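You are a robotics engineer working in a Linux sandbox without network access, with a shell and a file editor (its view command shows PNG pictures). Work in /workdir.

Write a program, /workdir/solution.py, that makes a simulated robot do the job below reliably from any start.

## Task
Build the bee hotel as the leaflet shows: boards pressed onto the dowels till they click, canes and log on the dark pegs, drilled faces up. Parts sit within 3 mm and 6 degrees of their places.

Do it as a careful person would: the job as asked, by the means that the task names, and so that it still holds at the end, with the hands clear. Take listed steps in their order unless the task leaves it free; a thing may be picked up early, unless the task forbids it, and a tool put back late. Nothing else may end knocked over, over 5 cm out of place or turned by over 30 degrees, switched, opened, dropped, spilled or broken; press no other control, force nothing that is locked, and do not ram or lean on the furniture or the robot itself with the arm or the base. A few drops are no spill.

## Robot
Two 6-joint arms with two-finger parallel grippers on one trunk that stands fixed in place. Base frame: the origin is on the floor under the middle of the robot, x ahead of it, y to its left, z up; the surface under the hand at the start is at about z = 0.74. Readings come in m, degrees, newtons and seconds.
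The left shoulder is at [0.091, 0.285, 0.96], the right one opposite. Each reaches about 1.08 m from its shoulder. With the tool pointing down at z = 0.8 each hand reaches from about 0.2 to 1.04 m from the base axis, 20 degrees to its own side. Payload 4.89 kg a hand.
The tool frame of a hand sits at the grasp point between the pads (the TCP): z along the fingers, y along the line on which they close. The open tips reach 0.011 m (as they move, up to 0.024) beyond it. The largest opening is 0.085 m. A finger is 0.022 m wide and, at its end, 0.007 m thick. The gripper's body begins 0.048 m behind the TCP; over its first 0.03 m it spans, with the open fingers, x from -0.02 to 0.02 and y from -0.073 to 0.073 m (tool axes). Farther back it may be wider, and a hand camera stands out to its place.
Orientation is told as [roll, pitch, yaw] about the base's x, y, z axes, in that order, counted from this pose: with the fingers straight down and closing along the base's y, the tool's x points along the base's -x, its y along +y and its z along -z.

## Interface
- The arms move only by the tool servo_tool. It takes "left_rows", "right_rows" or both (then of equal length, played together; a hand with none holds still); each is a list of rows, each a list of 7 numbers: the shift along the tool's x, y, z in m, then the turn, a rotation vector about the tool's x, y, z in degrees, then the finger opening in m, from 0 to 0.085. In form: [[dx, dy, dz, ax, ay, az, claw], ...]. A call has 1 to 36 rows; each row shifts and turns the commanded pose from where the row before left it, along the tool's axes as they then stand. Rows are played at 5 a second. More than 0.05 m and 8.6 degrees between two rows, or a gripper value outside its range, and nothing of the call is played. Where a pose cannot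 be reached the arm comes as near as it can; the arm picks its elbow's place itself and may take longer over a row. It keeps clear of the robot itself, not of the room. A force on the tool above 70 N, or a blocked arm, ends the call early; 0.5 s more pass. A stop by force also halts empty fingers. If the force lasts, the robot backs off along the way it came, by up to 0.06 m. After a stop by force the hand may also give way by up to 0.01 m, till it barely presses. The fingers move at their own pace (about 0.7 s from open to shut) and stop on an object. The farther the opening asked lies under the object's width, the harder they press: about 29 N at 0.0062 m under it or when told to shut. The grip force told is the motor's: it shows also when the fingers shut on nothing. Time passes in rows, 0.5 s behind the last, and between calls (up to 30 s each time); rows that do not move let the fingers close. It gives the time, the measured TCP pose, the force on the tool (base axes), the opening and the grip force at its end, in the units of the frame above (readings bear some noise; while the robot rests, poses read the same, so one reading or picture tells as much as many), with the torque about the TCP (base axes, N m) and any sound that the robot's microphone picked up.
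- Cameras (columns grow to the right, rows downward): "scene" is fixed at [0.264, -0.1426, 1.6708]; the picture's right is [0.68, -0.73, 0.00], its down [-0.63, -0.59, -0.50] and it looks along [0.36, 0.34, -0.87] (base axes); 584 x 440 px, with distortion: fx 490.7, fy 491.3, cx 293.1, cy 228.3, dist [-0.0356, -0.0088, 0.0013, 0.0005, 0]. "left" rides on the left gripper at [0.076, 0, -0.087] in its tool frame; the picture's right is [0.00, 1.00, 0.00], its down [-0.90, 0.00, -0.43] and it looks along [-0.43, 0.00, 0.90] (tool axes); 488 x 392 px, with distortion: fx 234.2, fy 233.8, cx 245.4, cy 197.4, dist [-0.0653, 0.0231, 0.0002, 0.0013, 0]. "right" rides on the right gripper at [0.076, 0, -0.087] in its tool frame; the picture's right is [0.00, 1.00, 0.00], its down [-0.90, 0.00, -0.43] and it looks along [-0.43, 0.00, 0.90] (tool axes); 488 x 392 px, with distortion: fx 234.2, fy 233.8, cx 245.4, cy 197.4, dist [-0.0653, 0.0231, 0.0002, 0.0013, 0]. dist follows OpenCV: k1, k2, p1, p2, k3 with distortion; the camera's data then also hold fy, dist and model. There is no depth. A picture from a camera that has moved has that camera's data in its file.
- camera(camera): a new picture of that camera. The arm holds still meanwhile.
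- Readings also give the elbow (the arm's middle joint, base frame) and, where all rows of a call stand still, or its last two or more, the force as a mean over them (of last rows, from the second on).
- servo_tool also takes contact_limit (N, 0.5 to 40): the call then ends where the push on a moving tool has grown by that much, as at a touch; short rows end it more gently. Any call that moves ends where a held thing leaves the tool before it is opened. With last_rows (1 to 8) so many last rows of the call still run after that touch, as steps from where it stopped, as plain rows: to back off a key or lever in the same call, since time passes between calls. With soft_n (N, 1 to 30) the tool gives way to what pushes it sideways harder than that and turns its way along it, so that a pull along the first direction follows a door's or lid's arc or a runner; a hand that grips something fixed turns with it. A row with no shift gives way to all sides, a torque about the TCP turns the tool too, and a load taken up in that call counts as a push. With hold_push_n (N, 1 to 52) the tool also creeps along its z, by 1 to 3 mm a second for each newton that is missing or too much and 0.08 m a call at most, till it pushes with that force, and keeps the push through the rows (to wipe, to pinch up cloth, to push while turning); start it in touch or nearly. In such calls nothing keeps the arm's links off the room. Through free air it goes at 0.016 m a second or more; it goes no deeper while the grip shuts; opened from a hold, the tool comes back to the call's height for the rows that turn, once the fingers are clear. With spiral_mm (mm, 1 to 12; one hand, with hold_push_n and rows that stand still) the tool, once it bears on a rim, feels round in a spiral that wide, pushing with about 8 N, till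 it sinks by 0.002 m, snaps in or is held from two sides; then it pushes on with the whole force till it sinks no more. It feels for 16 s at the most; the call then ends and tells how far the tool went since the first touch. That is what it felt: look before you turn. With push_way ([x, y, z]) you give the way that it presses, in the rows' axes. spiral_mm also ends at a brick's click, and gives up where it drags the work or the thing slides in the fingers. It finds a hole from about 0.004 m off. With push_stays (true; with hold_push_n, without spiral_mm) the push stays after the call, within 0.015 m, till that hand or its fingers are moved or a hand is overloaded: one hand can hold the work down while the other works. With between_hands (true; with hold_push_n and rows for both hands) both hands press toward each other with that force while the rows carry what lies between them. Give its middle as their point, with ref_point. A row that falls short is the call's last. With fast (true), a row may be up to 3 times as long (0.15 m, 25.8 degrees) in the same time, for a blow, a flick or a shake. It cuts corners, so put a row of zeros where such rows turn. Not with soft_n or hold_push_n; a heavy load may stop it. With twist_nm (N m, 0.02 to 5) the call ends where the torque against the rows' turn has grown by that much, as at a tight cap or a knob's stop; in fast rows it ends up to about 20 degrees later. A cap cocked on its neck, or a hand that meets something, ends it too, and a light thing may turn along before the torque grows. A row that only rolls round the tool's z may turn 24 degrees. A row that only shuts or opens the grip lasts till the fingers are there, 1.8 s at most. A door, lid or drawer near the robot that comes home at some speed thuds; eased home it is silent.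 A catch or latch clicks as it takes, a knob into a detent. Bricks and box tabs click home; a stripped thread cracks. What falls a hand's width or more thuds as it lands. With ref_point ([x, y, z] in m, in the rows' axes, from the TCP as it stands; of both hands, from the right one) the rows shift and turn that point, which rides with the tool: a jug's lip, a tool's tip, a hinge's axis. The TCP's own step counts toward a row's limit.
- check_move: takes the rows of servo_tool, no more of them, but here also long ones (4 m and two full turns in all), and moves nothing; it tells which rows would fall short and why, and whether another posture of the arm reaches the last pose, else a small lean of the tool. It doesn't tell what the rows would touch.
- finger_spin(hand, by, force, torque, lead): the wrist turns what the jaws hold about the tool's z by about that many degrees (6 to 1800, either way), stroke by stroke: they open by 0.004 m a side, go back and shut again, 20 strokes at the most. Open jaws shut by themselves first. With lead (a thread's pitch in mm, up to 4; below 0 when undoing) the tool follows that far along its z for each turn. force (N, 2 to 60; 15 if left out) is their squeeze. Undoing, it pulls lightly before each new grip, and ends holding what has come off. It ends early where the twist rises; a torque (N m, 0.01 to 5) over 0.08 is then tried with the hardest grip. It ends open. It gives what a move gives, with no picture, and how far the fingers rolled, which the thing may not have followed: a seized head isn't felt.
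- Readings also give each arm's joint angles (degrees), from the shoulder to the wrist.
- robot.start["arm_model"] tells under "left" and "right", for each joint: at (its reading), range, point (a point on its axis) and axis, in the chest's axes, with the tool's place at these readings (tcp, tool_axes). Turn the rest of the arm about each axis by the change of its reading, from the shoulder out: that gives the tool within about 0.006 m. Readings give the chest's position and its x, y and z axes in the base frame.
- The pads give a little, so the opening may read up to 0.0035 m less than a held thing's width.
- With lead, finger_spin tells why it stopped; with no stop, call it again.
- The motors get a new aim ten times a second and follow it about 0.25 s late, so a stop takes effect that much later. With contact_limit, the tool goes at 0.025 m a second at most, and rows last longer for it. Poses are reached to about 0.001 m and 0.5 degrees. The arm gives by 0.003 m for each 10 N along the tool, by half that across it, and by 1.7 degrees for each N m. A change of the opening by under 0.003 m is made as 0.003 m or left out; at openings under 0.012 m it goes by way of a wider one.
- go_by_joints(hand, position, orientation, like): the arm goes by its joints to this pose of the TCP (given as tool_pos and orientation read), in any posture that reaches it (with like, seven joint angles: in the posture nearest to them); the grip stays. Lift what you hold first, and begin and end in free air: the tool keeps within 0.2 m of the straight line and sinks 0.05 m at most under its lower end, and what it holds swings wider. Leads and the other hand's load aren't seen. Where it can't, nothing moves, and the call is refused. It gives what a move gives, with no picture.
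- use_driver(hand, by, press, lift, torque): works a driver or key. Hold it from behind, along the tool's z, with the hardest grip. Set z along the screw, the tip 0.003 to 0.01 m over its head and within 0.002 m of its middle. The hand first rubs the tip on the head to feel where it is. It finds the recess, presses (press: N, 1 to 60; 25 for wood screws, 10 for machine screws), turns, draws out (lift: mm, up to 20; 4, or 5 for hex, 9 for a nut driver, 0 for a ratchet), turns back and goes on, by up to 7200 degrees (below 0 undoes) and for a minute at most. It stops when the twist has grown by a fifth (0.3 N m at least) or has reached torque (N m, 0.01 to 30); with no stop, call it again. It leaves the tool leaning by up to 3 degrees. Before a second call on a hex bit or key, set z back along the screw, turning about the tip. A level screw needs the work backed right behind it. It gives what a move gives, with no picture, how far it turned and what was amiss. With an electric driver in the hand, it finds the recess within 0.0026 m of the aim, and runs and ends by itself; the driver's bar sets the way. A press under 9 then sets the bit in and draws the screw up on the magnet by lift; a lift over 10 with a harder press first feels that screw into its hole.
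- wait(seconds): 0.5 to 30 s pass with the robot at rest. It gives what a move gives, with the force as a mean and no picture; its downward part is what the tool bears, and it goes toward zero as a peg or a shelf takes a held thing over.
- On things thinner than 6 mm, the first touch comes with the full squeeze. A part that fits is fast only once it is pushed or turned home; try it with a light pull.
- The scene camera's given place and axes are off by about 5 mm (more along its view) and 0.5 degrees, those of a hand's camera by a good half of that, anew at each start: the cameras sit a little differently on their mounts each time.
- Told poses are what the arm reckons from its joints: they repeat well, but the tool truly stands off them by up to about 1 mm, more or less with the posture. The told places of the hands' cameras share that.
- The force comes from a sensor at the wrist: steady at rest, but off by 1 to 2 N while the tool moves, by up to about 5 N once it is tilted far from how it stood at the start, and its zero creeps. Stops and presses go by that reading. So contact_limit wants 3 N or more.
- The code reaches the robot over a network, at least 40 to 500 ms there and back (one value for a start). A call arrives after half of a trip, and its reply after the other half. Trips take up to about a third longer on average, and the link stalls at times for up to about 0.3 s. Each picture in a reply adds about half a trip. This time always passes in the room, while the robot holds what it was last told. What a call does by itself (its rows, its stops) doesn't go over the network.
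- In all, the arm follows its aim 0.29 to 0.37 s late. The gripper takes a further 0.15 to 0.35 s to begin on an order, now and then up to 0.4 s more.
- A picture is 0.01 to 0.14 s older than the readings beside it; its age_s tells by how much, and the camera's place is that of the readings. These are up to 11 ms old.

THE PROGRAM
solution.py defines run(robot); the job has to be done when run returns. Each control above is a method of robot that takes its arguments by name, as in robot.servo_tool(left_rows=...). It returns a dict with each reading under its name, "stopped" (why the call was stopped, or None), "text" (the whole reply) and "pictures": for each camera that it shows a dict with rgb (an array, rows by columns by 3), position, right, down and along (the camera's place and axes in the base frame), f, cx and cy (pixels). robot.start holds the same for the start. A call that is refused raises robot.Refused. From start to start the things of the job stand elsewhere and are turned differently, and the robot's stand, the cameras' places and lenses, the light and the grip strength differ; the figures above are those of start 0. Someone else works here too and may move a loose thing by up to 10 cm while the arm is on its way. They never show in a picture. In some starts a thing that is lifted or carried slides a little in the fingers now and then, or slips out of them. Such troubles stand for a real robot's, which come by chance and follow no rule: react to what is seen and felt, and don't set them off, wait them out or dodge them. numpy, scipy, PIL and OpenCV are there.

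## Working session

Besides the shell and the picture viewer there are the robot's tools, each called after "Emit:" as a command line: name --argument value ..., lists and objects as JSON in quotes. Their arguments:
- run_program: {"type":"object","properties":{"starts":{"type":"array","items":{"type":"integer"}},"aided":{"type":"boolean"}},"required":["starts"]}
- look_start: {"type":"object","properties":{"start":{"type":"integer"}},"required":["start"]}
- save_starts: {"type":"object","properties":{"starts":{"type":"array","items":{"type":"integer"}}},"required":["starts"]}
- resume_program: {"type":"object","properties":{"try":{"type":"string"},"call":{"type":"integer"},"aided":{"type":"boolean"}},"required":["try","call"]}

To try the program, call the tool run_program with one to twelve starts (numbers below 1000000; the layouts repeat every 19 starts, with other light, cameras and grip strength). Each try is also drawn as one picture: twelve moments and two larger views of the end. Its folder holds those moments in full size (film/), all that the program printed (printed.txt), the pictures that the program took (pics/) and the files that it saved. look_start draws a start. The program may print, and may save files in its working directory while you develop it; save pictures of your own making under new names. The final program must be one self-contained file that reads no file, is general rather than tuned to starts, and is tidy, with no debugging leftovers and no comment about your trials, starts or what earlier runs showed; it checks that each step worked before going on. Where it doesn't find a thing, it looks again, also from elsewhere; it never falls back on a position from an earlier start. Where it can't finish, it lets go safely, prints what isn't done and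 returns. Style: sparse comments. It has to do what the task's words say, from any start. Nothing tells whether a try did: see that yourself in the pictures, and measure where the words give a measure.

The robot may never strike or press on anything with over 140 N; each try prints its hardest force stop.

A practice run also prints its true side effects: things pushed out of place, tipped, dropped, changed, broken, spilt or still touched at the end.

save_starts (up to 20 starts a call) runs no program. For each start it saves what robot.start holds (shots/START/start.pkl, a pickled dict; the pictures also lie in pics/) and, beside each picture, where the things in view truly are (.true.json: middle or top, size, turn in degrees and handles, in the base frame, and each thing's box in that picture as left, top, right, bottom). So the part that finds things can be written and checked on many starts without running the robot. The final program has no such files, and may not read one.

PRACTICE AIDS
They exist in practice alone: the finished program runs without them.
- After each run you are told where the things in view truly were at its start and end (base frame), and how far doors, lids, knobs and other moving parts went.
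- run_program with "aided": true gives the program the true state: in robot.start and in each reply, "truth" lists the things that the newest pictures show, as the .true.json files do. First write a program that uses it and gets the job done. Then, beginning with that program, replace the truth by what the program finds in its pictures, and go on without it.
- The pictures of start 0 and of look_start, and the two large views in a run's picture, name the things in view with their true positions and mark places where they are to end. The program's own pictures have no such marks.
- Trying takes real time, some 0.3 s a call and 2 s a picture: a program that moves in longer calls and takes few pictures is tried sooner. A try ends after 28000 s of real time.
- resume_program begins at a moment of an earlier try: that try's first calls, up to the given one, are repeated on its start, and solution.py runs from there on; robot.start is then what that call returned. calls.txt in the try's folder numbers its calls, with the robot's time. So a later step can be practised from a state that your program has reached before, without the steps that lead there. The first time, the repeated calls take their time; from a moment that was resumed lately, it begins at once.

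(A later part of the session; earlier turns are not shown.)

```bash
cd /workdir; python3 summ.py 029; sed -n '/checkpoint 8/,$p' runs/029_start20/log.txt | cut -c1-240 | head -70
```

```text
029_start20 n=9 {'pick': (0.821, 6), 'load': (0.907, 5), 'hotel': (0.8, 8), 'seated': (0.862, 2)} 
    -1:find, -1:find, 9:!the left hand did not get where it should: None, 9:relay, 9:!the left hand did not get where it should: None, 9:relay, 9:!the left hand did not get where it should: None, 9:relay, 9:!the left hand did not get where it should: None, 9:relay, 9:!the left hand did not get where it should: None
029_start23 n=16 {'pick': (0.515, 10), 'load': (0.752, 11), 'hotel': (0.699, 12), 'seated': (0.559, 11)} 
    -1:find, 2:!the cane left the left hand, 10:z-6, 11:relay, 12:relay
029_start24 n=16 {'pick': (0.815, 10), 'load': (0.716, 11), 'hotel': (0.737, 12), 'seated': (0.789, 11)} 
    -1:find, 1:!the cane left the left hand, 7:z-5, 11:z-4, 12:relay, 13:relay, 14:relay
029_start25 n=16 {'pick': (0.846, 10), 'load': (0.731, 7), 'hotel': (0.732, 12), 'seated': (0.725, 11)} 
    -1:find, 13:relay, 14:relay
029_start26 n=5 {'pick': (0.91, 3), 'load': (0.853, 2), 'hotel': (0.841, 1), 'seated': (0.911, 2)} 
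    -1:find, -1:find, 5:!the cross left the left hand, 5:relay, 5:relay, 5:!the cross cannot be put down as it is held, 5:find, 5:!the cross cannot be put down as it is held, 5:find, 5:!the cross cannot be put down as it is held, 5:find, 5:!the cross cannot be put down as it is held
029_start27 n=16 {'pick': (0.742, 10), 'load': (0.747, 13), 'hotel': (0.734, 12), 'seated': (0.705, 11)} 
    -1:find, 4:relay, 13:relay, 14:relay, 15:z-7, 16:z-7
029_start28 n=10 {'pick': (0.127, 10), 'load': (0.591, 7), 'hotel': (0.719, 6), 'seated': (0.791, 8)} 
    -1:find, 0:SLID, 0:SLID, 0:sp19>2, 3:relay, 3:!the left hand met something on its way down, 3:relay, 4:relay, 4:THUD, 4:!the cane left the right hand, 4:find, 10:!the block is not where it was, 10:!the block is not where it was, 10:!the block is not where it was
029_start29 n=16 {'pick': (0.756, 10), 'load': (0.782, 13), 'hotel': (0.783, 8), 'seated': (0.742, 11)} 
    -1:find, 11:relay, 13:relay, 14:relay
029_start30 n=16 {'pick': (0.673, 11), 'load': (0.693, 10), 'hotel': (0.718, 12), 'seated': (0.728, 10)} 
    -1:find, 0:relay, 1:relay, 2:relay, 3:relay, 4:relay, 8:relay, 9:relay, 11:!the left hand did not get hold of the block, 13:relay, 14:relay
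029_start32 n=7 {'pick': (0.914, 2), 'load': (0.853, 5), 'hotel': (0.851, 2), 'seated': (0.861, 5)} 
    -1:find, 1:relay, 2:relay, 3:relay, 4:relay, 6:!the cross left the left hand, 6:find, 7:!no cross is to be had, 7:!no cross is to be had, 7:!no cross is to be had, 7:!no cross is to be had
029_start33 n=16 {'pick': (0.277, 10), 'load': (0.607, 4), 'hotel': (0.704, 15), 'seated': (0.604, 10)} 
    -1:find, 0:relay, 1:relay, 2:relay, 3:relay, 4:relay, 10:!the block is not where it was, 13:relay, 14:relay
029_start36 n=10 {'pick': (0.5, 10), 'load': (0.552, 1), 'hotel': (0.75, 8), 'seated': (0.542, 10)} 
    -1:find, 0:relay, 1:relay, 2:relay, 3:relay, 4:relay, 7:SLID, 7:z-4, 8:relay, 9:relay, 9:z-5, 10:!the block is not in its place, 10:!the left hand met something on its way down, 10:relay, 10:z-6, 10:!the left hand met something on its way down, 10:relay, 10:z-6, 10:!the left hand met something on its way down, 10:relay, 10:!the left hand met something on its way down
checkpoint 8 call 355 side cpu 111
pick left side [703.5 106.7 748.2 | -0.01 0.00 11.52] 0.856 [-0.27 0.10 0.42 | 0.00 0.00 -0.04]
grasp left side [717.2 109.5 813.8 | -0.01 0.00 11.52] 12 0.593
gripped 12.0 [ 0.5 -0.8 -0.3]
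load anew [0.37 -0.22 -0.29 | -0.23 0.01 0.03] 0.977 0.978 true [ 0.2  0.3 -0.2] tilt 0
load  [-0.06 0.12 -0.12 | 0.08 0.05 0.02] 0.997 0.997 true [-0.6 -0.1  0.6] tilt 0
hotel [863.7 182.2 751.6 | 0.09 -0.00 1.13] 0.892
load  [-0.05 0.27 0.10 | 0.22 0.11 -0.05] 0.968 0.953 true [-0.8  0.1  0.8] tilt 0
hotel [863.7 182.0 751.6 | -0.05 0.08 1.25] 0.8
aligned [-0.18 0.14 0.08 | -0.13 -0.09 -0.02] free 0.0
      > 807.0 left ['stopped in row 7 (left hand): the force on the tool changed by as much as was asked; the commanded pose now li']
felt 1 0.784 [-0.4 -0.7  0.4]
      > 816.5 left ['stopped in row 7 (left hand): the force on the tool changed by as much as was asked; the commanded pose now li']
press touch 1.317
      > 818.8 left ['heard: snap']
pressed 28 -0.083 1
hotel [864.4 182.1 751.5 | 0.06 0.03 1.23] 0.863
seated [1.21 0.46 0.52 | 0.36 -0.99 0.33] 0.985 2.017 true [0.5 0.2 0. ] tilt 0
checkpoint 9 call 385 side cpu 116
pick left side [715.5 47.9 747.7 | -0.03 0.03 11.49] 0.961 [-0.48 0.12 -0.02 | -0.00 0.02 0.04]
grasp left side [729.2 50.7 813.7 | -0.02 0.01 11.49] 12 0.597
gripped 12.0 [ 0.3 -0.7  0.3]
load anew [0.44 0.08 -0.60 | 0.09 -0.00 -0.03] 1.0 1.0 true [ 0.   0.2 -0. ] tilt 0
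TROUBLE the left hand did not get where it should: None
set_down [780.0 255.0 740.0 | 0.00 0.00 40.00] [790.3 263.7 806.4 | -0.09 -0.11 40.03]
load anew [-0.24 -0.03 0.28 | -0.06 0.38 0.05] 0.987 0.987 true [-0.1 -0.   0.6] tilt 0
      > 874.9 left ['stopped in row 11 (left hand): the force on the tool changed by as much as was asked; the commanded pose now l']
pick left side [779.0 254.9 739.9 | -0.00 0.01 39.86] 0.892 [-0.20 -0.24 -0.11 | -0.00 0.01 -0.06]
grasp left side [789.7 263.9 806.0 | 0.00 0.00 39.86] 12 0.347
gripped 12.0 [-0.2 -0.1  0.5]
load anew [0.45 0.03 -0.49 | 0.03 -0.06 0.00] 0.996 0.996 true [ 0.  -0.   0.4] tilt 0
TROUBLE the left hand did not get where it should: None
set_down [780.0 255.0 740.0 | 0.00 0.00 40.00] [790.8 264.1 806.3 | -0.03 0.16 40.00]
load anew [-0.23 0.03 -0.24 | 0.00 0.33 0.01] 0.991 0.991 true [ 0.5 -0.  -0. ] tilt 0
      > 930.3 left ['stopped in row 11 (left hand): the force on the tool changed by as much as was asked; the commanded pose now l']
pick left side [779.1 255.1 740.0 | -0.00 0.00 40.02] 0.855 [-0.72 0.07 0.05 | -0.00 0.00 -0.09]
grasp left side [789.8 264.1 806.0 | 0.00 0.00 40.02] 12 0.348
gripped 12.0 [-0.1 -1.1 -0.1]
load anew [0.96 -0.14 -0.64 | -0.17 -0.02 -0.01] 1.0 0.855 true [ 1.  -0.3 -0.1] tilt 0
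TROUBLE the left hand did not get where it should: None
set_down [780.0 255.0 740.0 | 0.00 0.00 40.00] [790.4 263.7 806.3 | 0.17 -0.08 40.01]
load anew [-0.23 0.07 0.05 | 0.08 0.24 0.03] 0.987 0.987 true [0.4 0.2 0.6] tilt 0
      > 985.6 left ['stopped in row 11 (left hand): the force on the tool changed by as much as was asked; the commanded pose now l']
pick left side [779.8 253.4 739.9 | 0.00 0.01 39.91] 0.925 [-0.09 -0.05 -0.10 | 0.00 0.01 -0.01]
grasp left side [790.5 262.4 806.0 | 0.00 0.00 39.91] 12 0.348
gripped 12.0 [ 0.  -1.   0.9]
load anew [0.63 -0.04 -0.48 | -0.08 -0.10 -0.02] 1.0 1.0 true [ 0.3  0.1 -0.2] tilt 0
TROUBLE the left hand did not get where it should: None
set_down [780.0 255.0 740.0 | 0.00 0.00 40.00] [790.3 263.6 806.6 | 0.08 0.20 40.03]
load anew [-0.28 -0.01 0.05 | 0.01 0.42 0.03] 0.987 0.987 true [ 0.2 -0.2  0.8] tilt 0
      > 1038.0 left ['stopped in row 10 (left hand): the force on the tool changed by as much as was asked; the commanded pose now l']
pick left side [779.4 255.2 739.9 | 0.00 0.01 40.22] 0.859 [-0.40 0.06 -0.06 | 0.00 0.01 0.02]
grasp left side [790.1 264.3 806.0 | 0.00 0.00 40.22] 12 0.349
gripped 12.0 [ 0.2 -1.5  0.6]
load anew [0.72 -0.08 -0.74 | -0.10 -0.06 0.01] 1.0 1.0 true [ 0.2 -0.4 -0. ] tilt 1
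TROUBLE the left hand did not get where it should: None
```

```bash
cd /workdir && sed -n '/checkpoint 5/,$p' runs/029_start26/log.txt | cut -c1-240 | grep -v '^stock' | head -50; echo ======; sed -n '/checkpoint 6/,$p' runs/029_start32/log.txt | cut -c1-300 | grep -v '^stock' | head -60
```

```text
checkpoint 5 call 244 cross cpu 96
pick left cross [672.8 429.3 748.3 | -0.00 0.03 81.97] 0.959 [0.31 0.02 0.07 | 0.00 0.02 -0.08]
grasp left cross [672.8 429.4 827.3 | -0.00 0.01 81.97] 12 0.572
gripped 12.0 [0.6 0.4 0.5]
      > 409.3 left ['stopped in row 12 (left hand): the held thing left the tool; the commanded pose is now the measured one']
TROUBLE the cross left the left hand
guesses cross [('[859.2 207.3 774.4 | 114.02 0.31 160.88]', 0.94), ('[859.2 207.3 774.4 | 114.02 0.30 160.88]', 0.94), ('[859.2 207.4 774.4 | -114.04 -0.29 -19.09]', 0.94)]
examine cross [859.4 207.7 774.9 | 114.64 0.31 160.79] 0.974 [2.07 0.  ] tilt 114.636 true [-0.  -0.2  0.4] tilt 115
grasp left cross [856.2 249.6 774.8 | -24.64 -0.31 -19.21] 70 16.071
gripped 70.0 [-0.6  1.5  0.4]
set_down [855.0 265.0 746.0 | 90.00 0.00 180.00] [838.6 300.0 762.4 | 0.00 0.18 -0.00]
load anew [-0.02 -0.74 -0.31 | -0.53 -0.11 -0.85] 0.982 0.978 true [ 0.4 -0.8 -0.4] tilt 89
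      > 497.8 left ['stopped in row 10 (left hand): the force on the tool changed by as much as was asked; the commanded pose now l']
examine cross [854.8 264.0 746.0 | 90.00 0.00 179.89] 0.987 [ 0.66 -0.36] tilt 90.0 true [-0.1 -0.   0. ] tilt 90
grasp left cross [854.9 299.0 757.1 | -0.00 -0.00 -0.11] 70 12.729
gripped 70.0 [-0.1  0.5  0.4]
set_down [855.0 265.0 746.0 | 90.00 0.00 180.00] [855.4 300.0 757.8 | 0.00 0.00 -0.00]
load anew [-0.30 -0.51 -0.37 | -0.05 -0.04 -0.32] 0.967 0.969 true [ 0.4  0.1 -0.6] tilt 90
      > 555.6 left ['stopped in row 11 (left hand): the force on the tool changed by as much as was asked; the commanded pose now l']
examine cross [854.6 264.4 746.0 | 90.00 0.00 179.92] 0.972 [ 0.58 -0.32] tilt 90.0 true [-0.4 -0.  -0.4] tilt 90
grasp left cross [854.6 299.4 757.1 | -0.00 -0.00 -0.08] 70 12.724
gripped 70.0 [0.7 0.6 0.8]
TROUBLE the cross cannot be put down as it is held
find_hotel [0.77, 0.26, 0.25, 0.25, 0.24, 0.77]
TROUBLE the cross cannot be put down as it is held
find_hotel [0.8, 0.3, 0.26, 0.23, 0.27, 0.8]
TROUBLE the cross cannot be put down as it is held
find_hotel [0.82, 0.31, 0.27, 0.24, 0.32, 0.82]
TROUBLE the cross cannot be put down as it is held
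======
checkpoint 6 call 299 cross cpu 84
pick left cross [651.7 256.6 749.2 | -0.00 0.00 92.12] 1.0 [-0.17 -0.25 0.35 | -0.01 0.00 -0.14]
grasp left cross [651.8 256.6 827.8 | -0.01 0.00 -87.88] 12 0.708
gripped 11.9 [-0.9  1.3  0.2]
      > 638.5 left ['stopped in row 8 (left hand): the held thing left the tool; the commanded pose is now the measured one']
TROUBLE the cross left the left hand
guesses cross [('[609.3 -247.6 779.6 | 3.19 11.43 155.54]', 0.4), ('[567.1 -215.5 807.2 | -112.54 -48.42 -99.64]', 0.45), ('[614.6 -158.4 814.8 | -16.36 -44.33 106.99]', 0.5)]
examine cross [622.6 -163.0 802.8 | -22.48 -46.26 107.45] 0.47 [ 0.01 -1.14] tilt 50.3 
guesses cross [('[623.0 -226.0 775.5 | -7.08 36.93 -79.92]', 0.45), ('[639.7 -237.0 834.8 | -175.92 -46.38 110.51]', 0.47), ('[604.0 -284.8 799.9 | -130.17 39.57 -19.95]', 0.41)]
examine cross [629.0 -203.5 778.7 | 1.96 38.56 -68.13] 0.408 [-1.39  0.01] tilt 38.598 
guesses cross [('[767.0 -67.4 730.1 | 8.87 4.87 -147.04]', 0.38), ('[581.1 110.0 743.0 | 58.09 -2.73 88.51]', 0.67), ('[580.8 116.0 742.7 | 68.29 -7.17 87.17]', 0.64)]
examine cross [582.9 114.2 745.2 | 55.53 -0.32 88.08] 0.441 [ 0.01 -0.01] tilt 55.533 true [-6.9 -0.3 39.3] tilt 0
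find_hotel [0.86, 0.28, 0.29, 0.29, 0.29, 0.86]
guesses cross []
pick left cross [711.6 258.9 749.0 | -0.01 -0.00 92.15] 1.0 [-0.31 0.15 0.21 | -0.00 -0.00 -0.09]
grasp left cross [711.6 258.9 827.8 | 0.00 0.00 -87.85] 12 0.712
gripped 11.9 [0.  0.  0.1]
load anew [-0.44 -0.75 0.66 | -0.62 0.51 -0.21] 0.903 0.895 true [-0.9 -0.9 -0.3] tilt 1
load  [-0.04 0.16 0.14 | 0.11 -0.00 0.09] 0.931 0.931 true [ 0.  -0.  -1.4] tilt 0
hotel [668.5 103.8 753.0 | 0.13 0.08 -92.22] 0.929
load  [-0.05 0.35 0.24 | 0.30 -0.08 0.16] 0.959 0.973 true [-0.4 -0.5 -1.3] tilt 0
hotel [668.3 103.7 752.8 | 0.14 0.10 -92.22] 0.872
aligned [0.08 0.34 -0.54 | -0.12 -0.18 0.10] free 0.032
      > 891.0 left ['stopped in row 4 (left hand): the force on the tool changed by as much as was asked; the commanded pose now li']
felt 1 10.858 [ 1.3 -0.5  0.5]
hotel [667.4 103.7 753.1 | 0.12 0.07 -92.17] 0.918
      > 918.8 left ['stopped in row 11 (left hand): the force on the tool changed by as much as was asked; the commanded pose now l']
press touch 1.917
      > 921.0 left ['heard: snap']
pressed 28 0.617 1
hotel [667.9 103.7 752.5 | 0.13 -0.01 -92.20] 0.909
seated [0.05 -0.28 0.29 | -0.05 0.06 0.02] 1.0 0.458 true [-0.6 -1.2  0. ] tilt 0
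checkpoint 7 call 431 cross cpu 144
TROUBLE no cross is to be had
guesses cross [('[514.6 -154.2 751.2 | 0.65 -16.13 -86.46]', 0.49), ('[508.5 -141.2 823.0 | 175.20 13.00 94.60]', 0.5), ('[519.5 -160.9 723.4 | 2.59 -4.21 -89.89]', 0.54)]
examine cross [517.6 -173.9 750.1 | -11.52 -10.80 -83.39] 0.502 [ 0.01 -1.54] tilt 15.745 
guesses cross [('[579.9 109.8 744.7 | -57.77 -3.10 -92.01]', 0.71), ('[751.8 -101.0 732.2 | 31.32 -13.25 -110.74]', 0.49), ('[579.9 109.8 744.2 | -57.26 -4.01 -92.16]', 0.71)]
examine cross [578.7 107.7 746.0 | -72.39 0.39 -92.31] 0.631 [ 0. -0.] tilt 72.395 
TROUBLE no cross is to be had
TROUBLE no cross is to be had
TROUBLE no cross is to be had
```

```bash
cd /workdir && sed -n '/checkpoint 10/,$p' runs/029_start28/log.txt | cut -c1-260 | grep -v '^stock' | head -30; echo ======; sed -n '/checkpoint 10/,$p' runs/029_start36/log.txt | cut -c1-260 | grep -v '^stock' | head -50; echo =====;  sed -n '/checkpoint 11/,/checkpoint 12/p' runs/029_start30/log.txt | cut -c1-260 | grep -v '^stock' | head -30; echo =====;  sed -n '/checkpoint 10/,/checkpoint 11/p' runs/029_start33/log.txt | cut -c1-260 | grep -v '^stock' | head -30
```

```text
checkpoint 10 call 559 block cpu 220
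pick left block [594.8 298.5 740.3 | 0.01 0.01 35.09] 0.127 [-4.98 -0.33 0.07 | 0.00 -0.00 -1.04]
TROUBLE the block is not where it was
guesses block [('[611.5 222.9 740.7 | -0.31 0.28 35.15]', 0.7), ('[658.2 152.5 742.4 | 0.38 -10.52 96.02]', 0.23), ('[561.5 409.2 769.8 | 102.20 81.64 -167.97]', 0.36), ('[559.9 379.4 758.8 | 85.80 81.12 175.91]', 0.33)]
examine block [611.5 223.0 740.0 | 0.00 0.00 35.80] 0.662 [ 3.96 -0.01] tilt 0.0 true [ 0.2  1.1 -0.5] tilt 0
pick left block [612.1 223.1 741.0 | 0.00 0.03 35.70] 0.453 [0.55 -0.24 0.97 | 0.00 0.03 -0.09]
TROUBLE the block is not where it was
guesses block [('[611.4 222.6 740.7 | -0.28 0.37 35.39]', 0.63), ('[666.0 86.9 739.5 | -8.53 2.35 77.79]', 0.21), ('[557.6 295.9 721.2 | 114.26 85.46 -155.32]', 0.43), ('[649.9 175.6 757.2 | -174.62 72.62 -50.03]', 0.38)]
examine block [611.5 223.0 740.0 | 0.00 0.00 35.67] 0.658 [ 3.95 -0.01] tilt 0.0 true [ 0.2  1.  -0.5] tilt 0
pick left block [611.6 223.4 740.9 | 0.00 0.02 35.76] 0.46 [0.36 0.17 0.89 | 0.00 0.02 0.09]
TROUBLE the block is not where it was
======
checkpoint 10 call 503 block cpu 118
pick left block [729.2 -4.6 740.3 | -0.04 0.03 74.55] 0.5 [-0.28 -0.22 0.00 | 0.02 -0.01 -0.07]
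grasp left block [729.1 -4.6 826.5 | -0.04 -0.05 -15.45] 47 0.064
gripped 46.8 [-0.3  0.5  1.1]
load anew [0.80 0.29 -0.62 | 0.27 -0.22 -0.12] 0.79 0.785 true [-0.2  0.5 -0.5] tilt 0
load  [-0.52 0.27 0.45 | 0.20 0.23 0.02] 0.817 0.829 true [-0.9  0.4  0.3] tilt 0
hotel [717.0 302.4 752.2 | 0.03 -0.06 102.34] 0.857
load  [-0.49 0.17 -0.04 | 0.13 0.35 0.00] 0.791 0.76 true [-0.8  0.3 -0.3] tilt 0
hotel [717.4 302.5 752.4 | -0.01 -0.09 102.35] 0.846
tipped [ 0.2  0.6 -0.3]
felt 1 5.273 [0.2 0.4 0.9]
      > 1066.5 left ['stopped in row 7 (left hand): the force on the tool changed by as much as was asked; the commanded pose now li']
press touch 0.617
hotel [720.6 302.6 752.0 | 0.03 -0.10 102.61] 0.804
seated [1.14 0.82 1.26 | 0.23 0.19 0.04] 0.547 2.064 true [ 1.   0.1 -0.5] tilt 0
hotel [720.4 302.3 751.9 | 0.16 -0.11 102.57] 0.82
seated [-0.08 -0.11 1.30 | -0.03 0.89 0.16] 0.55 2.12 true [ 0.7 -0.1 -0.5] tilt 0
hotel [720.4 302.6 752.0 | 0.12 -0.09 102.65] 0.83
seated [1.19 0.68 1.04 | 0.29 0.21 -0.20] 0.542 2.039 true [ 0.8  0.2 -0.5] tilt 0
TROUBLE the block is not in its place
hotel [720.4 302.5 751.8 | 0.12 -0.09 102.64] 0.816
seated [0.20 1.09 1.46 | 0.62 0.88 -0.19] 0.55 2.612 true [ 0.8  0.1 -0.5] tilt 0
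hotel [720.4 302.1 751.8 | 0.13 -0.09 102.53] 0.811
seated [0.13 -0.00 1.01 | 0.02 0.73 0.26] 0.543 1.864 true [ 0.7 -0.4 -0.5] tilt 0
hotel [720.5 302.7 751.9 | 0.10 -0.11 102.67] 0.817
seated [1.25 1.02 1.11 | 0.47 0.23 -0.30] 0.589 2.265 true [ 0.9  0.3 -0.5] tilt 0
guesses block [('[612.5 167.1 744.3 | -6.59 1.22 90.46]', 0.24), ('[606.5 248.2 744.0 | -3.06 -10.79 88.14]', 0.19), ('[592.4 311.3 779.4 | -127.50 73.41 -30.91]', 0.28), ('[568.6 437.2 745.6 | 3.56 63.89 81.87]', 0.34)]
guesses block [('[612.5 167.1 744.3 | -6.59 1.22 90.46]', 0.24), ('[606.5 248.2 744.0 | -3.06 -10.79 88.14]', 0.19), ('[592.4 311.3 779.4 | -127.50 73.41 -30.91]', 0.28), ('[758.3 230.9 732.1 | 110.06 64.46 127.67]', 0.62)]
examine block [840.7 263.0 771.2 | 72.72 -62.75 -55.21] 0.605 [-0.  0.] tilt 82.18 
pick left block [767.1 95.5 741.0 | -0.07 -0.02 14.67] 0.583 [0.03 -1.39 0.71 | -0.01 -0.01 0.42]
grasp left block [767.1 95.6 826.6 | -0.07 -0.01 14.67] 47 0.246
gripped 46.8 [-0.3 -0.1  3.8]
load anew [1.26 0.53 -0.84 | 0.41 -0.21 0.02] 0.77 0.759 true [ 0.1  0.5 -0.1] tilt 0
load  [-0.45 -0.02 0.55 | -0.05 0.11 -0.02] 0.739 0.766 true [-1.2  0.3  0.3] tilt 0
hotel [720.3 302.6 752.2 | 0.01 -0.06 102.58] 0.795
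      > 1189.0 left ['stopped in row 5 (left hand): the force on the tool changed by as much as was asked; the commanded pose now li']
TROUBLE the left hand met something on its way down
set_down [870.0 345.0 740.0 | 0.00 0.00 0.00] [869.7 345.1 828.1 | -0.41 0.02 -0.02]
load anew [0.10 -0.32 -0.30 | -0.25 -0.03 -0.01] 0.692 0.67 true [-1.5 -0.3  0.5] tilt 0
      > 1206.7 left ['stopped in row 11 (left hand): the force on the tool changed by as much as was asked; the commanded pose now l']
pick left block [869.5 346.5 740.3 | 0.01 0.01 -0.10] 0.535 [-1.35 0.16 0.29 | 0.01 0.01 -0.10]
grasp left block [869.5 346.5 826.2 | 0.00 0.00 -0.10] 47 0.036
gripped 46.8 [-0.1  0.3  1.2]
load anew [0.60 0.12 -5.62 | 0.05 0.40 -0.00] 0.785 0.467 true [-0.   0.7 -4.6] tilt 1
load  [-0.67 0.31 0.89 | 0.21 0.12 -0.04] 0.759 0.789 true [-0.9 -0.4  0.8] tilt 0
hotel [720.3 302.6 752.3 | -0.01 -0.06 102.55] 0.802
      > 1241.2 left ['stopped in row 5 (left hand): the force on the tool changed by as much as was asked; the commanded pose now li']
TROUBLE the left hand met something on its way down
set_down [870.0 345.0 740.0 | 0.00 0.00 0.00] [868.0 345.0 832.6 | -0.05 -0.60 0.00]
load anew [0.08 -0.13 0.17 | -0.09 -0.37 -0.03] 0.683 0.698 true [-0.8  0.1  0.7] tilt 0
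=====
checkpoint 11 call 544 block cpu 113
pick left block [746.7 69.9 740.6 | -0.07 0.00 32.93] 0.677 [-0.20 0.24 0.14 | -0.00 -0.02 0.07]
grasp left block [746.7 70.0 826.7 | -0.03 -0.07 -57.07] 47 0.338
TROUBLE the left hand did not get hold of the block
guesses block [('[793.4 43.8 740.6 | -0.33 0.16 29.24]', 0.8), ('[621.9 -50.7 733.3 | -10.78 6.42 90.83]', 0.22), ('[817.1 -9.5 768.0 | -168.47 82.30 -52.18]', 0.38), ('[831.3 -38.3 778.8 | 103.14 80.86 -137.25]', 0.29)]
examine block [793.5 44.5 740.0 | -0.00 0.00 29.72] 0.798 [ 3.96 -0.01] tilt 0.0 true [-0.6 -0.2 -0.5] tilt 0
pick left block [793.6 44.5 740.5 | -0.01 -0.02 29.56] 0.673 [0.18 -0.09 0.50 | -0.01 -0.02 -0.16]
grasp left block [793.6 44.5 826.2 | -0.00 -0.00 -60.44] 47 0.354
gripped 46.7 [-0.1  0.4  0.1]
load anew [0.37 -0.04 0.20 | -0.05 -0.24 -0.03] 0.947 0.946 true [-0.5 -0.1 -0.3] tilt 0
load  [-0.41 0.14 0.05 | 0.08 0.23 0.07] 0.956 0.959 true [-0.6  0.6 -0.8] tilt 1
hotel [816.0 237.4 751.8 | 0.03 0.05 82.23] 0.849
load  [-1.66 -0.07 0.29 | -0.06 0.90 0.03] 0.956 0.942 true [-0.  -0.3 -0.1] tilt 0
hotel [815.9 237.4 752.0 | -0.03 0.01 82.25] 0.804
tipped [-1.1  0.1 -1.3]
felt 1 13.696 [ 0.1  0.5 -1.2]
      > 1258.7 left ['stopped in row 7 (left hand): the force on the tool changed by as much as was asked; the commanded pose now li']
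press touch 0.317
hotel [817.9 235.9 752.0 | -0.02 -0.02 82.29] 0.79
seated [-0.66 -0.25 0.87 | -0.27 0.28 0.05] 0.786 1.295 true [-0.1  0.1 -0.5] tilt 0
checkpoint 12 call 613 log cpu 129
=====
checkpoint 10 call 472 block cpu 106
pick left block [638.3 213.5 740.7 | -0.01 0.01 90.29] 0.277 [-2.13 -1.36 0.04 | -0.00 -0.00 5.07]
TROUBLE the block is not where it was
guesses block [('[628.5 118.8 727.0 | 3.35 -6.34 62.87]', 0.64), ('[663.3 259.3 741.0 | 0.04 0.66 84.71]', 0.68), ('[706.4 257.7 769.3 | -80.09 78.44 98.35]', 0.4), ('[559.6 253.8 715.3 | -59.33 85.89 31.96]', 0.59)]
examine block [663.5 260.1 740.0 | -0.00 0.00 84.49] 0.712 [ 4.03 -0.01] tilt 0.0 true [-0.1  0.5 -0.5] tilt 0
pick left block [663.4 260.1 741.1 | 0.01 0.00 84.65] 0.616 [0.03 0.15 1.11 | 0.01 0.00 0.17]
grasp left block [663.4 260.1 826.2 | -0.00 -0.00 -5.35] 47 0.026
gripped 46.9 [-0.2 -0.2 -0.1]
load anew [0.73 -0.70 0.57 | -0.45 -0.55 -0.13] 0.725 0.724 true [-0.5  0.1  0.4] tilt 1
load  [-0.17 0.45 0.30 | 0.26 0.08 -0.00] 0.682 0.672 true [-0.   0.7 -1. ] tilt 0
hotel [803.2 189.9 752.1 | -0.08 -0.00 -101.69] 0.81
load  [-0.09 -0.40 -0.18 | -0.40 0.14 -0.00] 0.704 0.668 true [-0.5  0.  -1. ] tilt 0
hotel [803.3 190.4 752.2 | -0.01 -0.00 -101.43] 0.744
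tipped [ 0.1  0.2 -1.1]
felt 1 6.567 [-0.7  0.  -0.8]
      > 956.7 left ['stopped in row 7 (left hand): the force on the tool changed by as much as was asked; the commanded pose now li']
press touch 0.217
hotel [800.9 191.8 751.8 | 0.04 -0.05 -101.21] 0.803
seated [-0.15 -0.11 2.10 | -0.35 -0.44 0.74] 0.604 2.579 true [-0.1  0.2 -0.5] tilt 0
hotel [800.4 191.8 752.0 | 0.08 -0.11 -101.21] 0.871
seated [0.78 0.08 1.09 | -0.34 -0.30 0.63] 0.709 1.74 true [ 0.4  0.4 -0.5] tilt 0
checkpoint 11 call 546 block cpu 123
```

```bash
cd /workdir && sed -n '/checkpoint 0/,/checkpoint 5/p' runs/029_start28/log.txt | cut -c1-220 | grep -v '^stock' | head -120; grep -c . runs/029_start20/log.txt;  sed -n '/checkpoint 0/,/checkpoint 1 /p' runs/029_start20/log.txt | cut -c1-220;  sed -n '1,/checkpoint 0 /p' runs/029_start20/log.txt | grep -v "^cand" | cut -c1-220
```

```text
checkpoint 0 call 44 cane cpu 85
pick left cane [781.2 6.8 752.6 | -0.04 0.05 -0.00] 0.788 [0.58 0.12 0.23 | -0.00 0.01 0.00]
grasp left cane [781.3 6.9 833.3 | -0.05 0.01 -30.00] 18 0.125
gripped 16.7 [-0.8  0.1 -0.2]
load anew [-1.58 0.22 1.26 | 0.36 1.27 0.00] 0.757 0.661 true [ 0.   0.2 -0.6] tilt 0
load  [2.32 -0.58 -1.39 | -0.38 -0.68 -0.00] 0.804 0.753 true [ 0.6 -0.3 -1.4] tilt 1
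hotel [813.3 304.6 753.2 | -0.01 -0.02 112.38] 0.832
load  [2.77 -1.09 -1.85 | -0.75 -0.67 -0.01] 0.827 0.722 true [ 0.   0.  -1.7] tilt 1
SLID
load anew [-1.57 -0.08 0.62 | -0.03 0.69 -0.01] 0.76 0.749 true [ 0.6 -0.  -1.8] tilt 1
load  [3.66 -0.49 -1.74 | -0.34 -1.35 -0.00] 0.813 0.757 true [ 1.5  0.2 -2.5] tilt 2
hotel [813.4 304.5 753.2 | -0.02 -0.02 112.26] 0.834
load  [4.16 -1.02 -2.43 | -0.74 -1.22 -0.02] 0.819 0.692 true [ 1.4 -0.5 -2.3] tilt 2
SLID
load anew [-1.15 -0.12 0.14 | -0.11 0.68 -0.01] 0.74 0.755 true [ 1.6  0.2 -2.7] tilt 2
hotel [813.5 304.6 753.2 | -0.03 0.00 112.38] 0.838
hotel [813.2 304.0 752.6 | -0.05 -0.08 112.33] 0.801
aligned [-0.46 -0.17 -0.52 | 0.42 0.06 -0.12] free 0.0
      > 184.8 left ['stopped in row 3 (left hand): the force on the tool changed by as much as was asked; the commanded pose now li']
felt 1 18.686 [-0.6 -0.5  0.2]
      > 192.2 left ['the left tool went since the first touch: [-0.0031, 0.0028, -0.0163]', 'stopped in row 6 (left hand): it sank and bears again, or is held from two sides; the commanded pose is now th']
spiral 2.391 [-0.2  0.1  1. ]
hotel [811.7 304.9 752.7 | -0.02 -0.01 111.73] 0.804
seated [-0.29 1.60 0.15 | 0.34 -0.05 -0.00] 0.848 1.635 true [0.9 1.4 0.5] tilt 0
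checkpoint 1 call 98 cane cpu 93
pick left cane [780.5 -41.4 752.4 | -0.02 0.03 4.00] 0.817 [-0.01 -0.26 0.27 | -0.00 0.01 0.00]
grasp left cane [780.5 -41.3 833.0 | -0.03 0.00 -41.00] 18 0.318
gripped 17.9 [-0.2 -0.4  0.4]
load anew [-0.32 0.49 0.41 | 0.50 0.64 -0.00] 0.643 0.67 true [-1.9 -0.5 -0.2] tilt 0
load  [0.19 -0.61 -0.51 | -0.41 0.18 -0.01] 0.805 0.718 true [-1.  -0.3 -0.8] tilt 1
hotel [811.6 305.2 752.9 | 0.03 -0.04 111.75] 0.774
load  [0.29 -0.30 -0.49 | -0.18 0.25 -0.00] 0.784 0.762 true [-1.6 -0.4  0.1] tilt 1
hotel [811.7 304.6 752.6 | -0.01 -0.04 111.74] 0.778
aligned [0.35 0.02 -0.79 | -0.10 -0.36 -0.05] free 0.0
      > 243.8 left ['stopped in row 7 (left hand): the force on the tool changed by as much as was asked; the commanded pose now li']
felt 1 0.314 [-0.9  0.3  1. ]
hotel [811.6 305.0 752.7 | -0.10 -0.04 111.76] 0.76
seated [-0.25 -0.54 -0.05 | -0.83 -0.49 -0.00] 0.892 1.207 true [1.1 1.3 0.5] tilt 0
checkpoint 2 call 130 cane cpu 98
pick left cane [829.0 5.7 752.1 | -0.02 0.02 -0.00] 0.844 [0.34 -0.05 0.21 | -0.00 0.01 0.00]
grasp left cane [829.0 5.7 832.8 | -0.02 0.00 -30.00] 18 0.617
gripped 16.7 [-0.7  0.5  0.8]
load anew [-0.91 0.24 2.12 | 0.38 0.78 -0.00] 0.709 0.351 true [-0.4  0.1  0. ] tilt 0
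load  [2.22 -1.02 -2.28 | -0.74 -0.13 -0.01] 0.763 0.681 true [ 0.1 -0.6 -2.2] tilt 1
hotel [811.4 304.7 753.0 | 0.00 0.02 111.63] 0.785
load  [0.99 -0.05 -0.03 | -0.10 -0.60 0.00] 0.767 0.809 true [ 0.4 -0.6 -2.2] tilt 1
hotel [811.3 304.7 752.6 | -0.07 -0.05 111.61] 0.777
aligned [-0.31 0.29 0.69 | 0.08 -0.22 -0.01] free 0.0
      > 291.4 left ['stopped in row 7 (left hand): the force on the tool changed by as much as was asked; the commanded pose now li']
felt 1 1.994 [-1.   0.   1.3]
hotel [811.9 303.5 752.8 | -0.13 -0.09 111.61] 0.798
seated [-0.69 -1.27 0.10 | -1.19 -0.16 0.00] 0.877 1.472 true [0.6 0.6 0.5] tilt 0
checkpoint 3 call 157 cane cpu 103
pick right cane [780.9 -88.3 752.4 | -0.02 0.02 -0.00] 0.836 [1.12 0.83 0.32 | -0.00 0.01 0.00]
grasp right cane [780.9 -88.3 833.0 | -0.01 0.02 15.00] 18 0.002
gripped 16.7 [-0.4  0.1  0.9]
set_down [690.0 150.0 740.0 | 0.00 0.00 40.00] [689.7 149.8 821.9 | -0.00 -0.02 40.00]
load anew [-0.01 -0.51 1.46 | -0.31 0.35 -0.00] 0.881 0.588 true [-0.9  0.3  0.1] tilt 0
      > 332.2 right ['stopped in row 10 (right hand): the force on the tool changed by as much as was asked; the commanded pose now ']
pick left cane [691.2 149.8 740.2 | -0.01 0.01 39.80] 0.801 [-0.50 -0.91 0.21 | -0.01 0.01 -0.00]
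grasp left cane [691.2 149.8 820.9 | 0.00 0.00 -5.20] 18 0.055
gripped 16.7 [-0.6 -0.8  0.2]
load anew [-6.43 0.02 1.36 | 0.13 3.93 0.01] 0.662 0.66 true [-1.9 -0.2 -0.2] tilt 0
load  [-0.36 0.11 0.73 | 0.13 -0.21 0.01] 0.718 0.706 true [ 1.7  0.3 -0.7] tilt 4
hotel [812.0 303.8 752.6 | -0.03 0.05 111.85] 0.84
      > 370.3 left ['stopped in row 5 (left hand): the force on the tool changed by as much as was asked; the commanded pose now li']
TROUBLE the left hand met something on its way down
set_down [720.0 375.0 740.0 | 0.00 0.00 0.00] [720.3 375.2 819.7 | -0.13 -3.72 -0.00]
load anew [0.57 -0.19 -0.01 | -0.19 -0.32 -0.01] 0.751 0.754 true [ 2.3  0.9 -1.1] tilt 4
      > 388.0 left ['stopped in row 11 (left hand): the force on the tool changed by as much as was asked; the commanded pose now l']
pick left cane [728.1 376.2 740.1 | -0.00 0.01 0.12] 0.865 [6.65 0.43 0.13 | -0.00 0.01 0.00]
grasp left cane [728.1 376.2 820.9 | 0.00 0.00 15.12] 18 0.061
gripped 17.5 [-0.8 -0.4  0.4]
load anew [-0.43 -0.07 1.00 | -0.00 0.13 0.00] 0.629 0.753 true [-0.9 -0.2 -0. ] tilt 0
load  [0.55 -0.92 -1.20 | -0.66 0.28 -0.00] 0.759 0.718 true [-1.4  0.3 -0.9] tilt 1
hotel [811.8 303.6 752.8 | -0.00 0.05 111.78] 0.835
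load  [0.47 0.31 -1.01 | 0.17 0.24 0.00] 0.769 0.753 true [-1.8 -0.1 -0.6] tilt 0
hotel [811.6 303.2 752.6 | -0.13 -0.07 111.71] 0.771
aligned [0.04 -0.11 -0.20 | -0.00 -0.17 0.09] free 0.0
      > 430.0 left ['stopped in row 7 (left hand): the force on the tool changed by as much as was asked; the commanded pose now li']
felt 1 0.702 [-0.1  0.   1.5]
hotel [811.8 303.5 752.7 | -0.13 -0.12 111.71] 0.783
seated [-0.37 -0.53 0.15 | -0.53 -0.43 -0.00] 0.827 1.069 true [0.9 0.3 0.5] tilt 0
checkpoint 4 call 228 cane cpu 112
pick right cane [829.0 -88.5 752.4 | -0.03 0.01 -0.00] 0.952 [1.30 1.79 0.25 | -0.01 0.00 -0.00]
grasp right cane [829.0 -88.5 833.0 | -0.01 0.02 30.00] 18 0.134
gripped 16.3 [-0.2  0.   0.8]
set_down [690.0 150.0 740.0 | 0.00 0.00 40.00] [689.6 149.7 821.5 | 0.00 -0.12 40.00]
      > 460.4 right ['heard: thud', 'stopped in row 11 (right hand): the held thing left the tool; the commanded pose is now the measured one']
TROUBLE the cane left the right hand
guesses cane [('[840.5 273.0 772.1 | 26.97 -36.93 -101.37]', 0.5), ('[817.7 332.3 810.9 | -120.36 -16.28 -153.57]', 0.52), ('[813.5 330.8 828.9 | -130.20 -1.00 -154.44]', 0.57)]
examine cane [837.8 267.2 775.2 | -0.00 -48.57 -67.56] 0.426 [-0.66  0.66] tilt 48.568 true [ -1.4  -2.6 -10.9] tilt 0
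guesses cane [('[838.4 262.2 772.3 | -39.98 28.66 51.69]', 0.48), ('[826.7 260.8 779.7 | -40.02 9.98 34.84]', 0.37), ('[812.7 332.9 820.9 | -173.21 53.77 121.21]', 0.86)]
examine cane [839.9 258.6 764.1 | 0.00 -47.87 -74.37] 0.438 [-0.67  0.67] tilt 47.871 true [ 0.8 -5.2  2.7] tilt 0
guesses cane [('[844.7 276.7 768.4 | 24.03 -44.51 -89.95]', 0.56), ('[811.1 329.7 829.7 | -135.68 -19.64 -125.18]', 0.56), ('[818.9 331.9 813.2 | -134.51 -19.96 -153.33]', 0.57)]
examine cane [834.2 267.7 757.1 | -0.00 -55.43 -63.79] 0.354 [-0.57  0.57] tilt 55.432 true [ 7.4  3.7 13.6] tilt 0
find_hotel [0.7, 0.24, 0.2, 0.27, 0.27, 0.7]
guesses cane [('[695.2 137.9 827.6 | -179.32 0.21 166.46]', 0.72), ('[695.5 135.7 741.7 | -0.52 -1.64 -63.15]', 0.74), ('[800.8 324.5 773.8 | -123.40 -24.51 -121.08]', 0.51)]
examine cane [694.2 137.6 740.0 | -0.00 -0.00 -125.31] 0.782 [ 1. -1.] tilt 0.0 
pick left cane [695.3 138.1 740.2 | -0.00 -0.01 -125.31] 0.869 [-1.04 0.62 0.22 | -0.00 -0.01 0.00]
grasp left cane [695.3 138.1 820.9 | -0.00 0.00 -20.31] 18 0.062
gripped 17.5 [-0.4 -1.1  0.6]
load anew [0.91 -1.00 -0.57 | -0.53 0.02 -0.00] 0.819 0.739 
load  [-0.61 0.45 -0.10 | 0.33 0.42 0.00] 0.775 0.827 
hotel [811.8 303.9 752.6 | -0.02 0.02 111.75] 0.801
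load  [-2.35 0.79 1.53 | 0.57 0.64 0.01] 0.811 0.747 true [ 21.7  -0.4 -22.4] tilt 0
hotel [811.6 303.7 752.8 | -0.14 -0.15 111.72] 0.74
aligned [-0.43 -0.34 -0.28 | 0.07 0.12 -0.22] free 0.0
      > 739.5 left ['stopped in row 7 (left hand): the force on the tool changed by as much as was asked; the commanded pose now li']
felt 1 -0.375 [-0.2 -0.5  0.8]
hotel [811.6 304.9 752.5 | -0.18 -0.11 111.50] 0.757
seated [0.72 0.00 0.60 | 0.31 -0.42 0.00] 0.896 0.986 true [-18.5   0.4   0.5] tilt 0
checkpoint 5 call 366 cross cpu 191
246
checkpoint 0 call 88 cane cpu 85
pick left cane [722.3 -81.0 752.1 | -0.02 0.01 0.00] 0.973 [-0.43 0.34 0.31 | -0.00 0.01 0.00]
grasp left cane [722.3 -80.9 832.8 | -0.01 -0.01 -45.00] 18 0.144
gripped 17.7 [-0.4 -0.3  0.1]
load anew [0.04 -0.05 -0.29 | -0.07 0.09 -0.00] 0.908 0.907 true [0.3 0.8 0.3] tilt 0
load  [0.46 -0.28 -0.80 | -0.24 0.26 -0.00] 0.946 0.955 true [ 0.3 -0.2  0.4] tilt 0
hotel [862.8 182.5 751.8 | 0.03 -0.02 1.37] 0.919
load  [0.17 -0.12 -0.53 | -0.07 0.27 -0.00] 0.947 0.938 true [ 0.1 -0.3  0.6] tilt 0
hotel [863.3 182.6 751.3 | 0.00 -0.02 1.44] 0.882
aligned [-1.03 0.14 0.15 | 0.13 -0.33 -0.24] free 0.0
      > 281.1 left ['stopped in row 7 (left hand): the force on the tool changed by as much as was asked; the commanded pose now li']
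felt 1 -0.352 [-0.7 -0.8  0.4]
hotel [863.1 182.9 751.6 | 0.02 -0.01 1.33] 0.896
seated [-0.87 0.39 0.18 | -0.04 0.36 -0.00] 0.951 0.983 true [-0.3  0.5  0.5] tilt 0
checkpoint 1 call 121 cane cpu 88
find_hotel [0.74, 0.37, 0.37, 0.39, 0.33]
calibrate left [831.5 266.8 752.4 | -0.06 -0.06 4.14] 0.552 [1.30 0.62 -0.84 | 0.10 -0.16 0.31]
calibrate left [830.0 266.1 751.7 | 0.16 -0.06 4.17] 0.541 [0.98 -2.32 -0.17 | -0.07 -0.18 0.38]
calibrate left [833.7 268.1 752.7 | -0.06 -0.03 4.42] 0.518 [-0.09 5.19 -1.61 | 0.41 0.10 0.29]
calibrate left [831.7 265.4 752.6 | 0.04 -0.12 4.12] 0.537 [-1.65 0.13 -1.72 | 0.04 -0.00 0.51]
calibrate left [828.9 264.0 751.8 | 0.27 -0.10 4.08] 0.502 [-2.67 -4.01 -0.26 | -0.12 0.01 0.57]
calibrate left [834.0 265.2 753.2 | -0.10 -0.03 4.13] 0.484 [-2.76 4.81 -2.84 | 0.38 0.04 0.62]
calibrate left [831.2 268.3 750.9 | -0.13 -0.08 4.41] 0.547 [3.79 0.89 1.12 | 0.22 -0.26 0.15]
calibrate left [828.8 268.1 750.4 | 0.06 -0.09 4.46] 0.51 [5.08 -3.29 2.40 | -0.04 -0.39 0.13]
calibrate left [834.2 269.4 751.0 | -0.23 0.01 4.22] 0.492 [5.61 5.54 0.93 | 0.48 -0.41 0.13]
find_hotel [0.84, 0.38, 0.32, 0.37, 0.42]
calibrate left [863.4 182.5 751.3 | 0.05 -0.05 1.38] 0.91 [0.43 -0.65 0.32 | 0.01 -0.00 0.28]
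calibrate right [863.4 182.5 752.0 | -0.00 -0.00 1.38] 0.829 [-0.59 0.45 -5.12 | -0.10 0.24 -0.10]
stock cane [779.4 -43.5 751.7 | -0.03 0.00 -0.00] 0.747
stock cane [722.7 -81.3 751.7 | -0.04 -0.01 0.00] 0.837
stock cane [825.9 -52.6 752.0 | 0.01 0.01 0.00] 0.806
stock cane [732.2 -34.5 751.6 | -0.05 -0.01 0.00] 0.804
stock cane [760.8 -138.1 751.1 | -0.06 -0.00 0.00] 0.779
stock cane [714.0 -128.4 751.4 | -0.04 -0.02 0.00] 0.736
stock cane [769.8 -91.0 751.4 | -0.06 0.01 -0.00] 0.771
stock cross [674.7 429.4 748.0 | -0.01 0.03 91.41] 0.975
stock cross [734.6 431.0 747.7 | -0.00 0.00 91.25] 0.963
stock cross [614.7 428.1 747.7 | -0.01 0.03 91.45] 0.883
stock side [703.8 106.7 747.6 | -0.03 0.01 11.56] 0.964
stock side [716.0 47.9 747.9 | -0.05 0.01 11.45] 0.907
stock block [644.7 -31.2 739.7 | -0.05 -0.02 40.71] 0.72
stock block [920.9 34.9 739.2 | -0.01 -0.00 61.70] 0.869
stock log [668.7 284.1 739.0 | 0.05 0.01 8.00] 0.969
stock roof [773.5 594.2 747.3 | 0.00 0.00 52.52] 0.958
stock roof [825.5 553.2 747.2 | -0.01 0.00 52.20] 0.98
checkpoint 0 call 88 cane cpu 85
```

```bash
cd /workdir && sed -n '385,402p' runs/029_start20/calls.txt | cut -c1-330; ls runs/029_start20/pics | tail -30 | tr '\n' ' '
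```

```text
385 824.8 s camera
386 829.8 s servo_tool
387 831.2 s wait
388 831.7 s camera
389 833.3 s servo_tool
390 837.6 s servo_tool
391 839.7 s servo_tool
392 841.6 s servo_tool
393 843.7 s servo_tool
394 848.0 s servo_tool
395 849.5 s wait
396 850.0 s camera
397 854.4 s servo_tool
398 856.1 s servo_tool
399 862.7 s servo_tool
400 864.1 s wait
401 864.6 s camera
402 866.6 s servo_tool
432_left.json 432_left.png 435_left.json 435_left.png 443_left.json 443_left.png 449_left.json 449_left.png 458_left.json 458_left.png 466_left.json 466_left.png 472_left.json 472_left.png 481_left.json 481_left.png 490_left.json 490_left.png 495_left.json 495_left.png 503_left.json 503_left.png 511_left.json 511_left.png 516_left.json 516_left.png 525_left.json 525_left.png 534_left.json 534_left.png 
```

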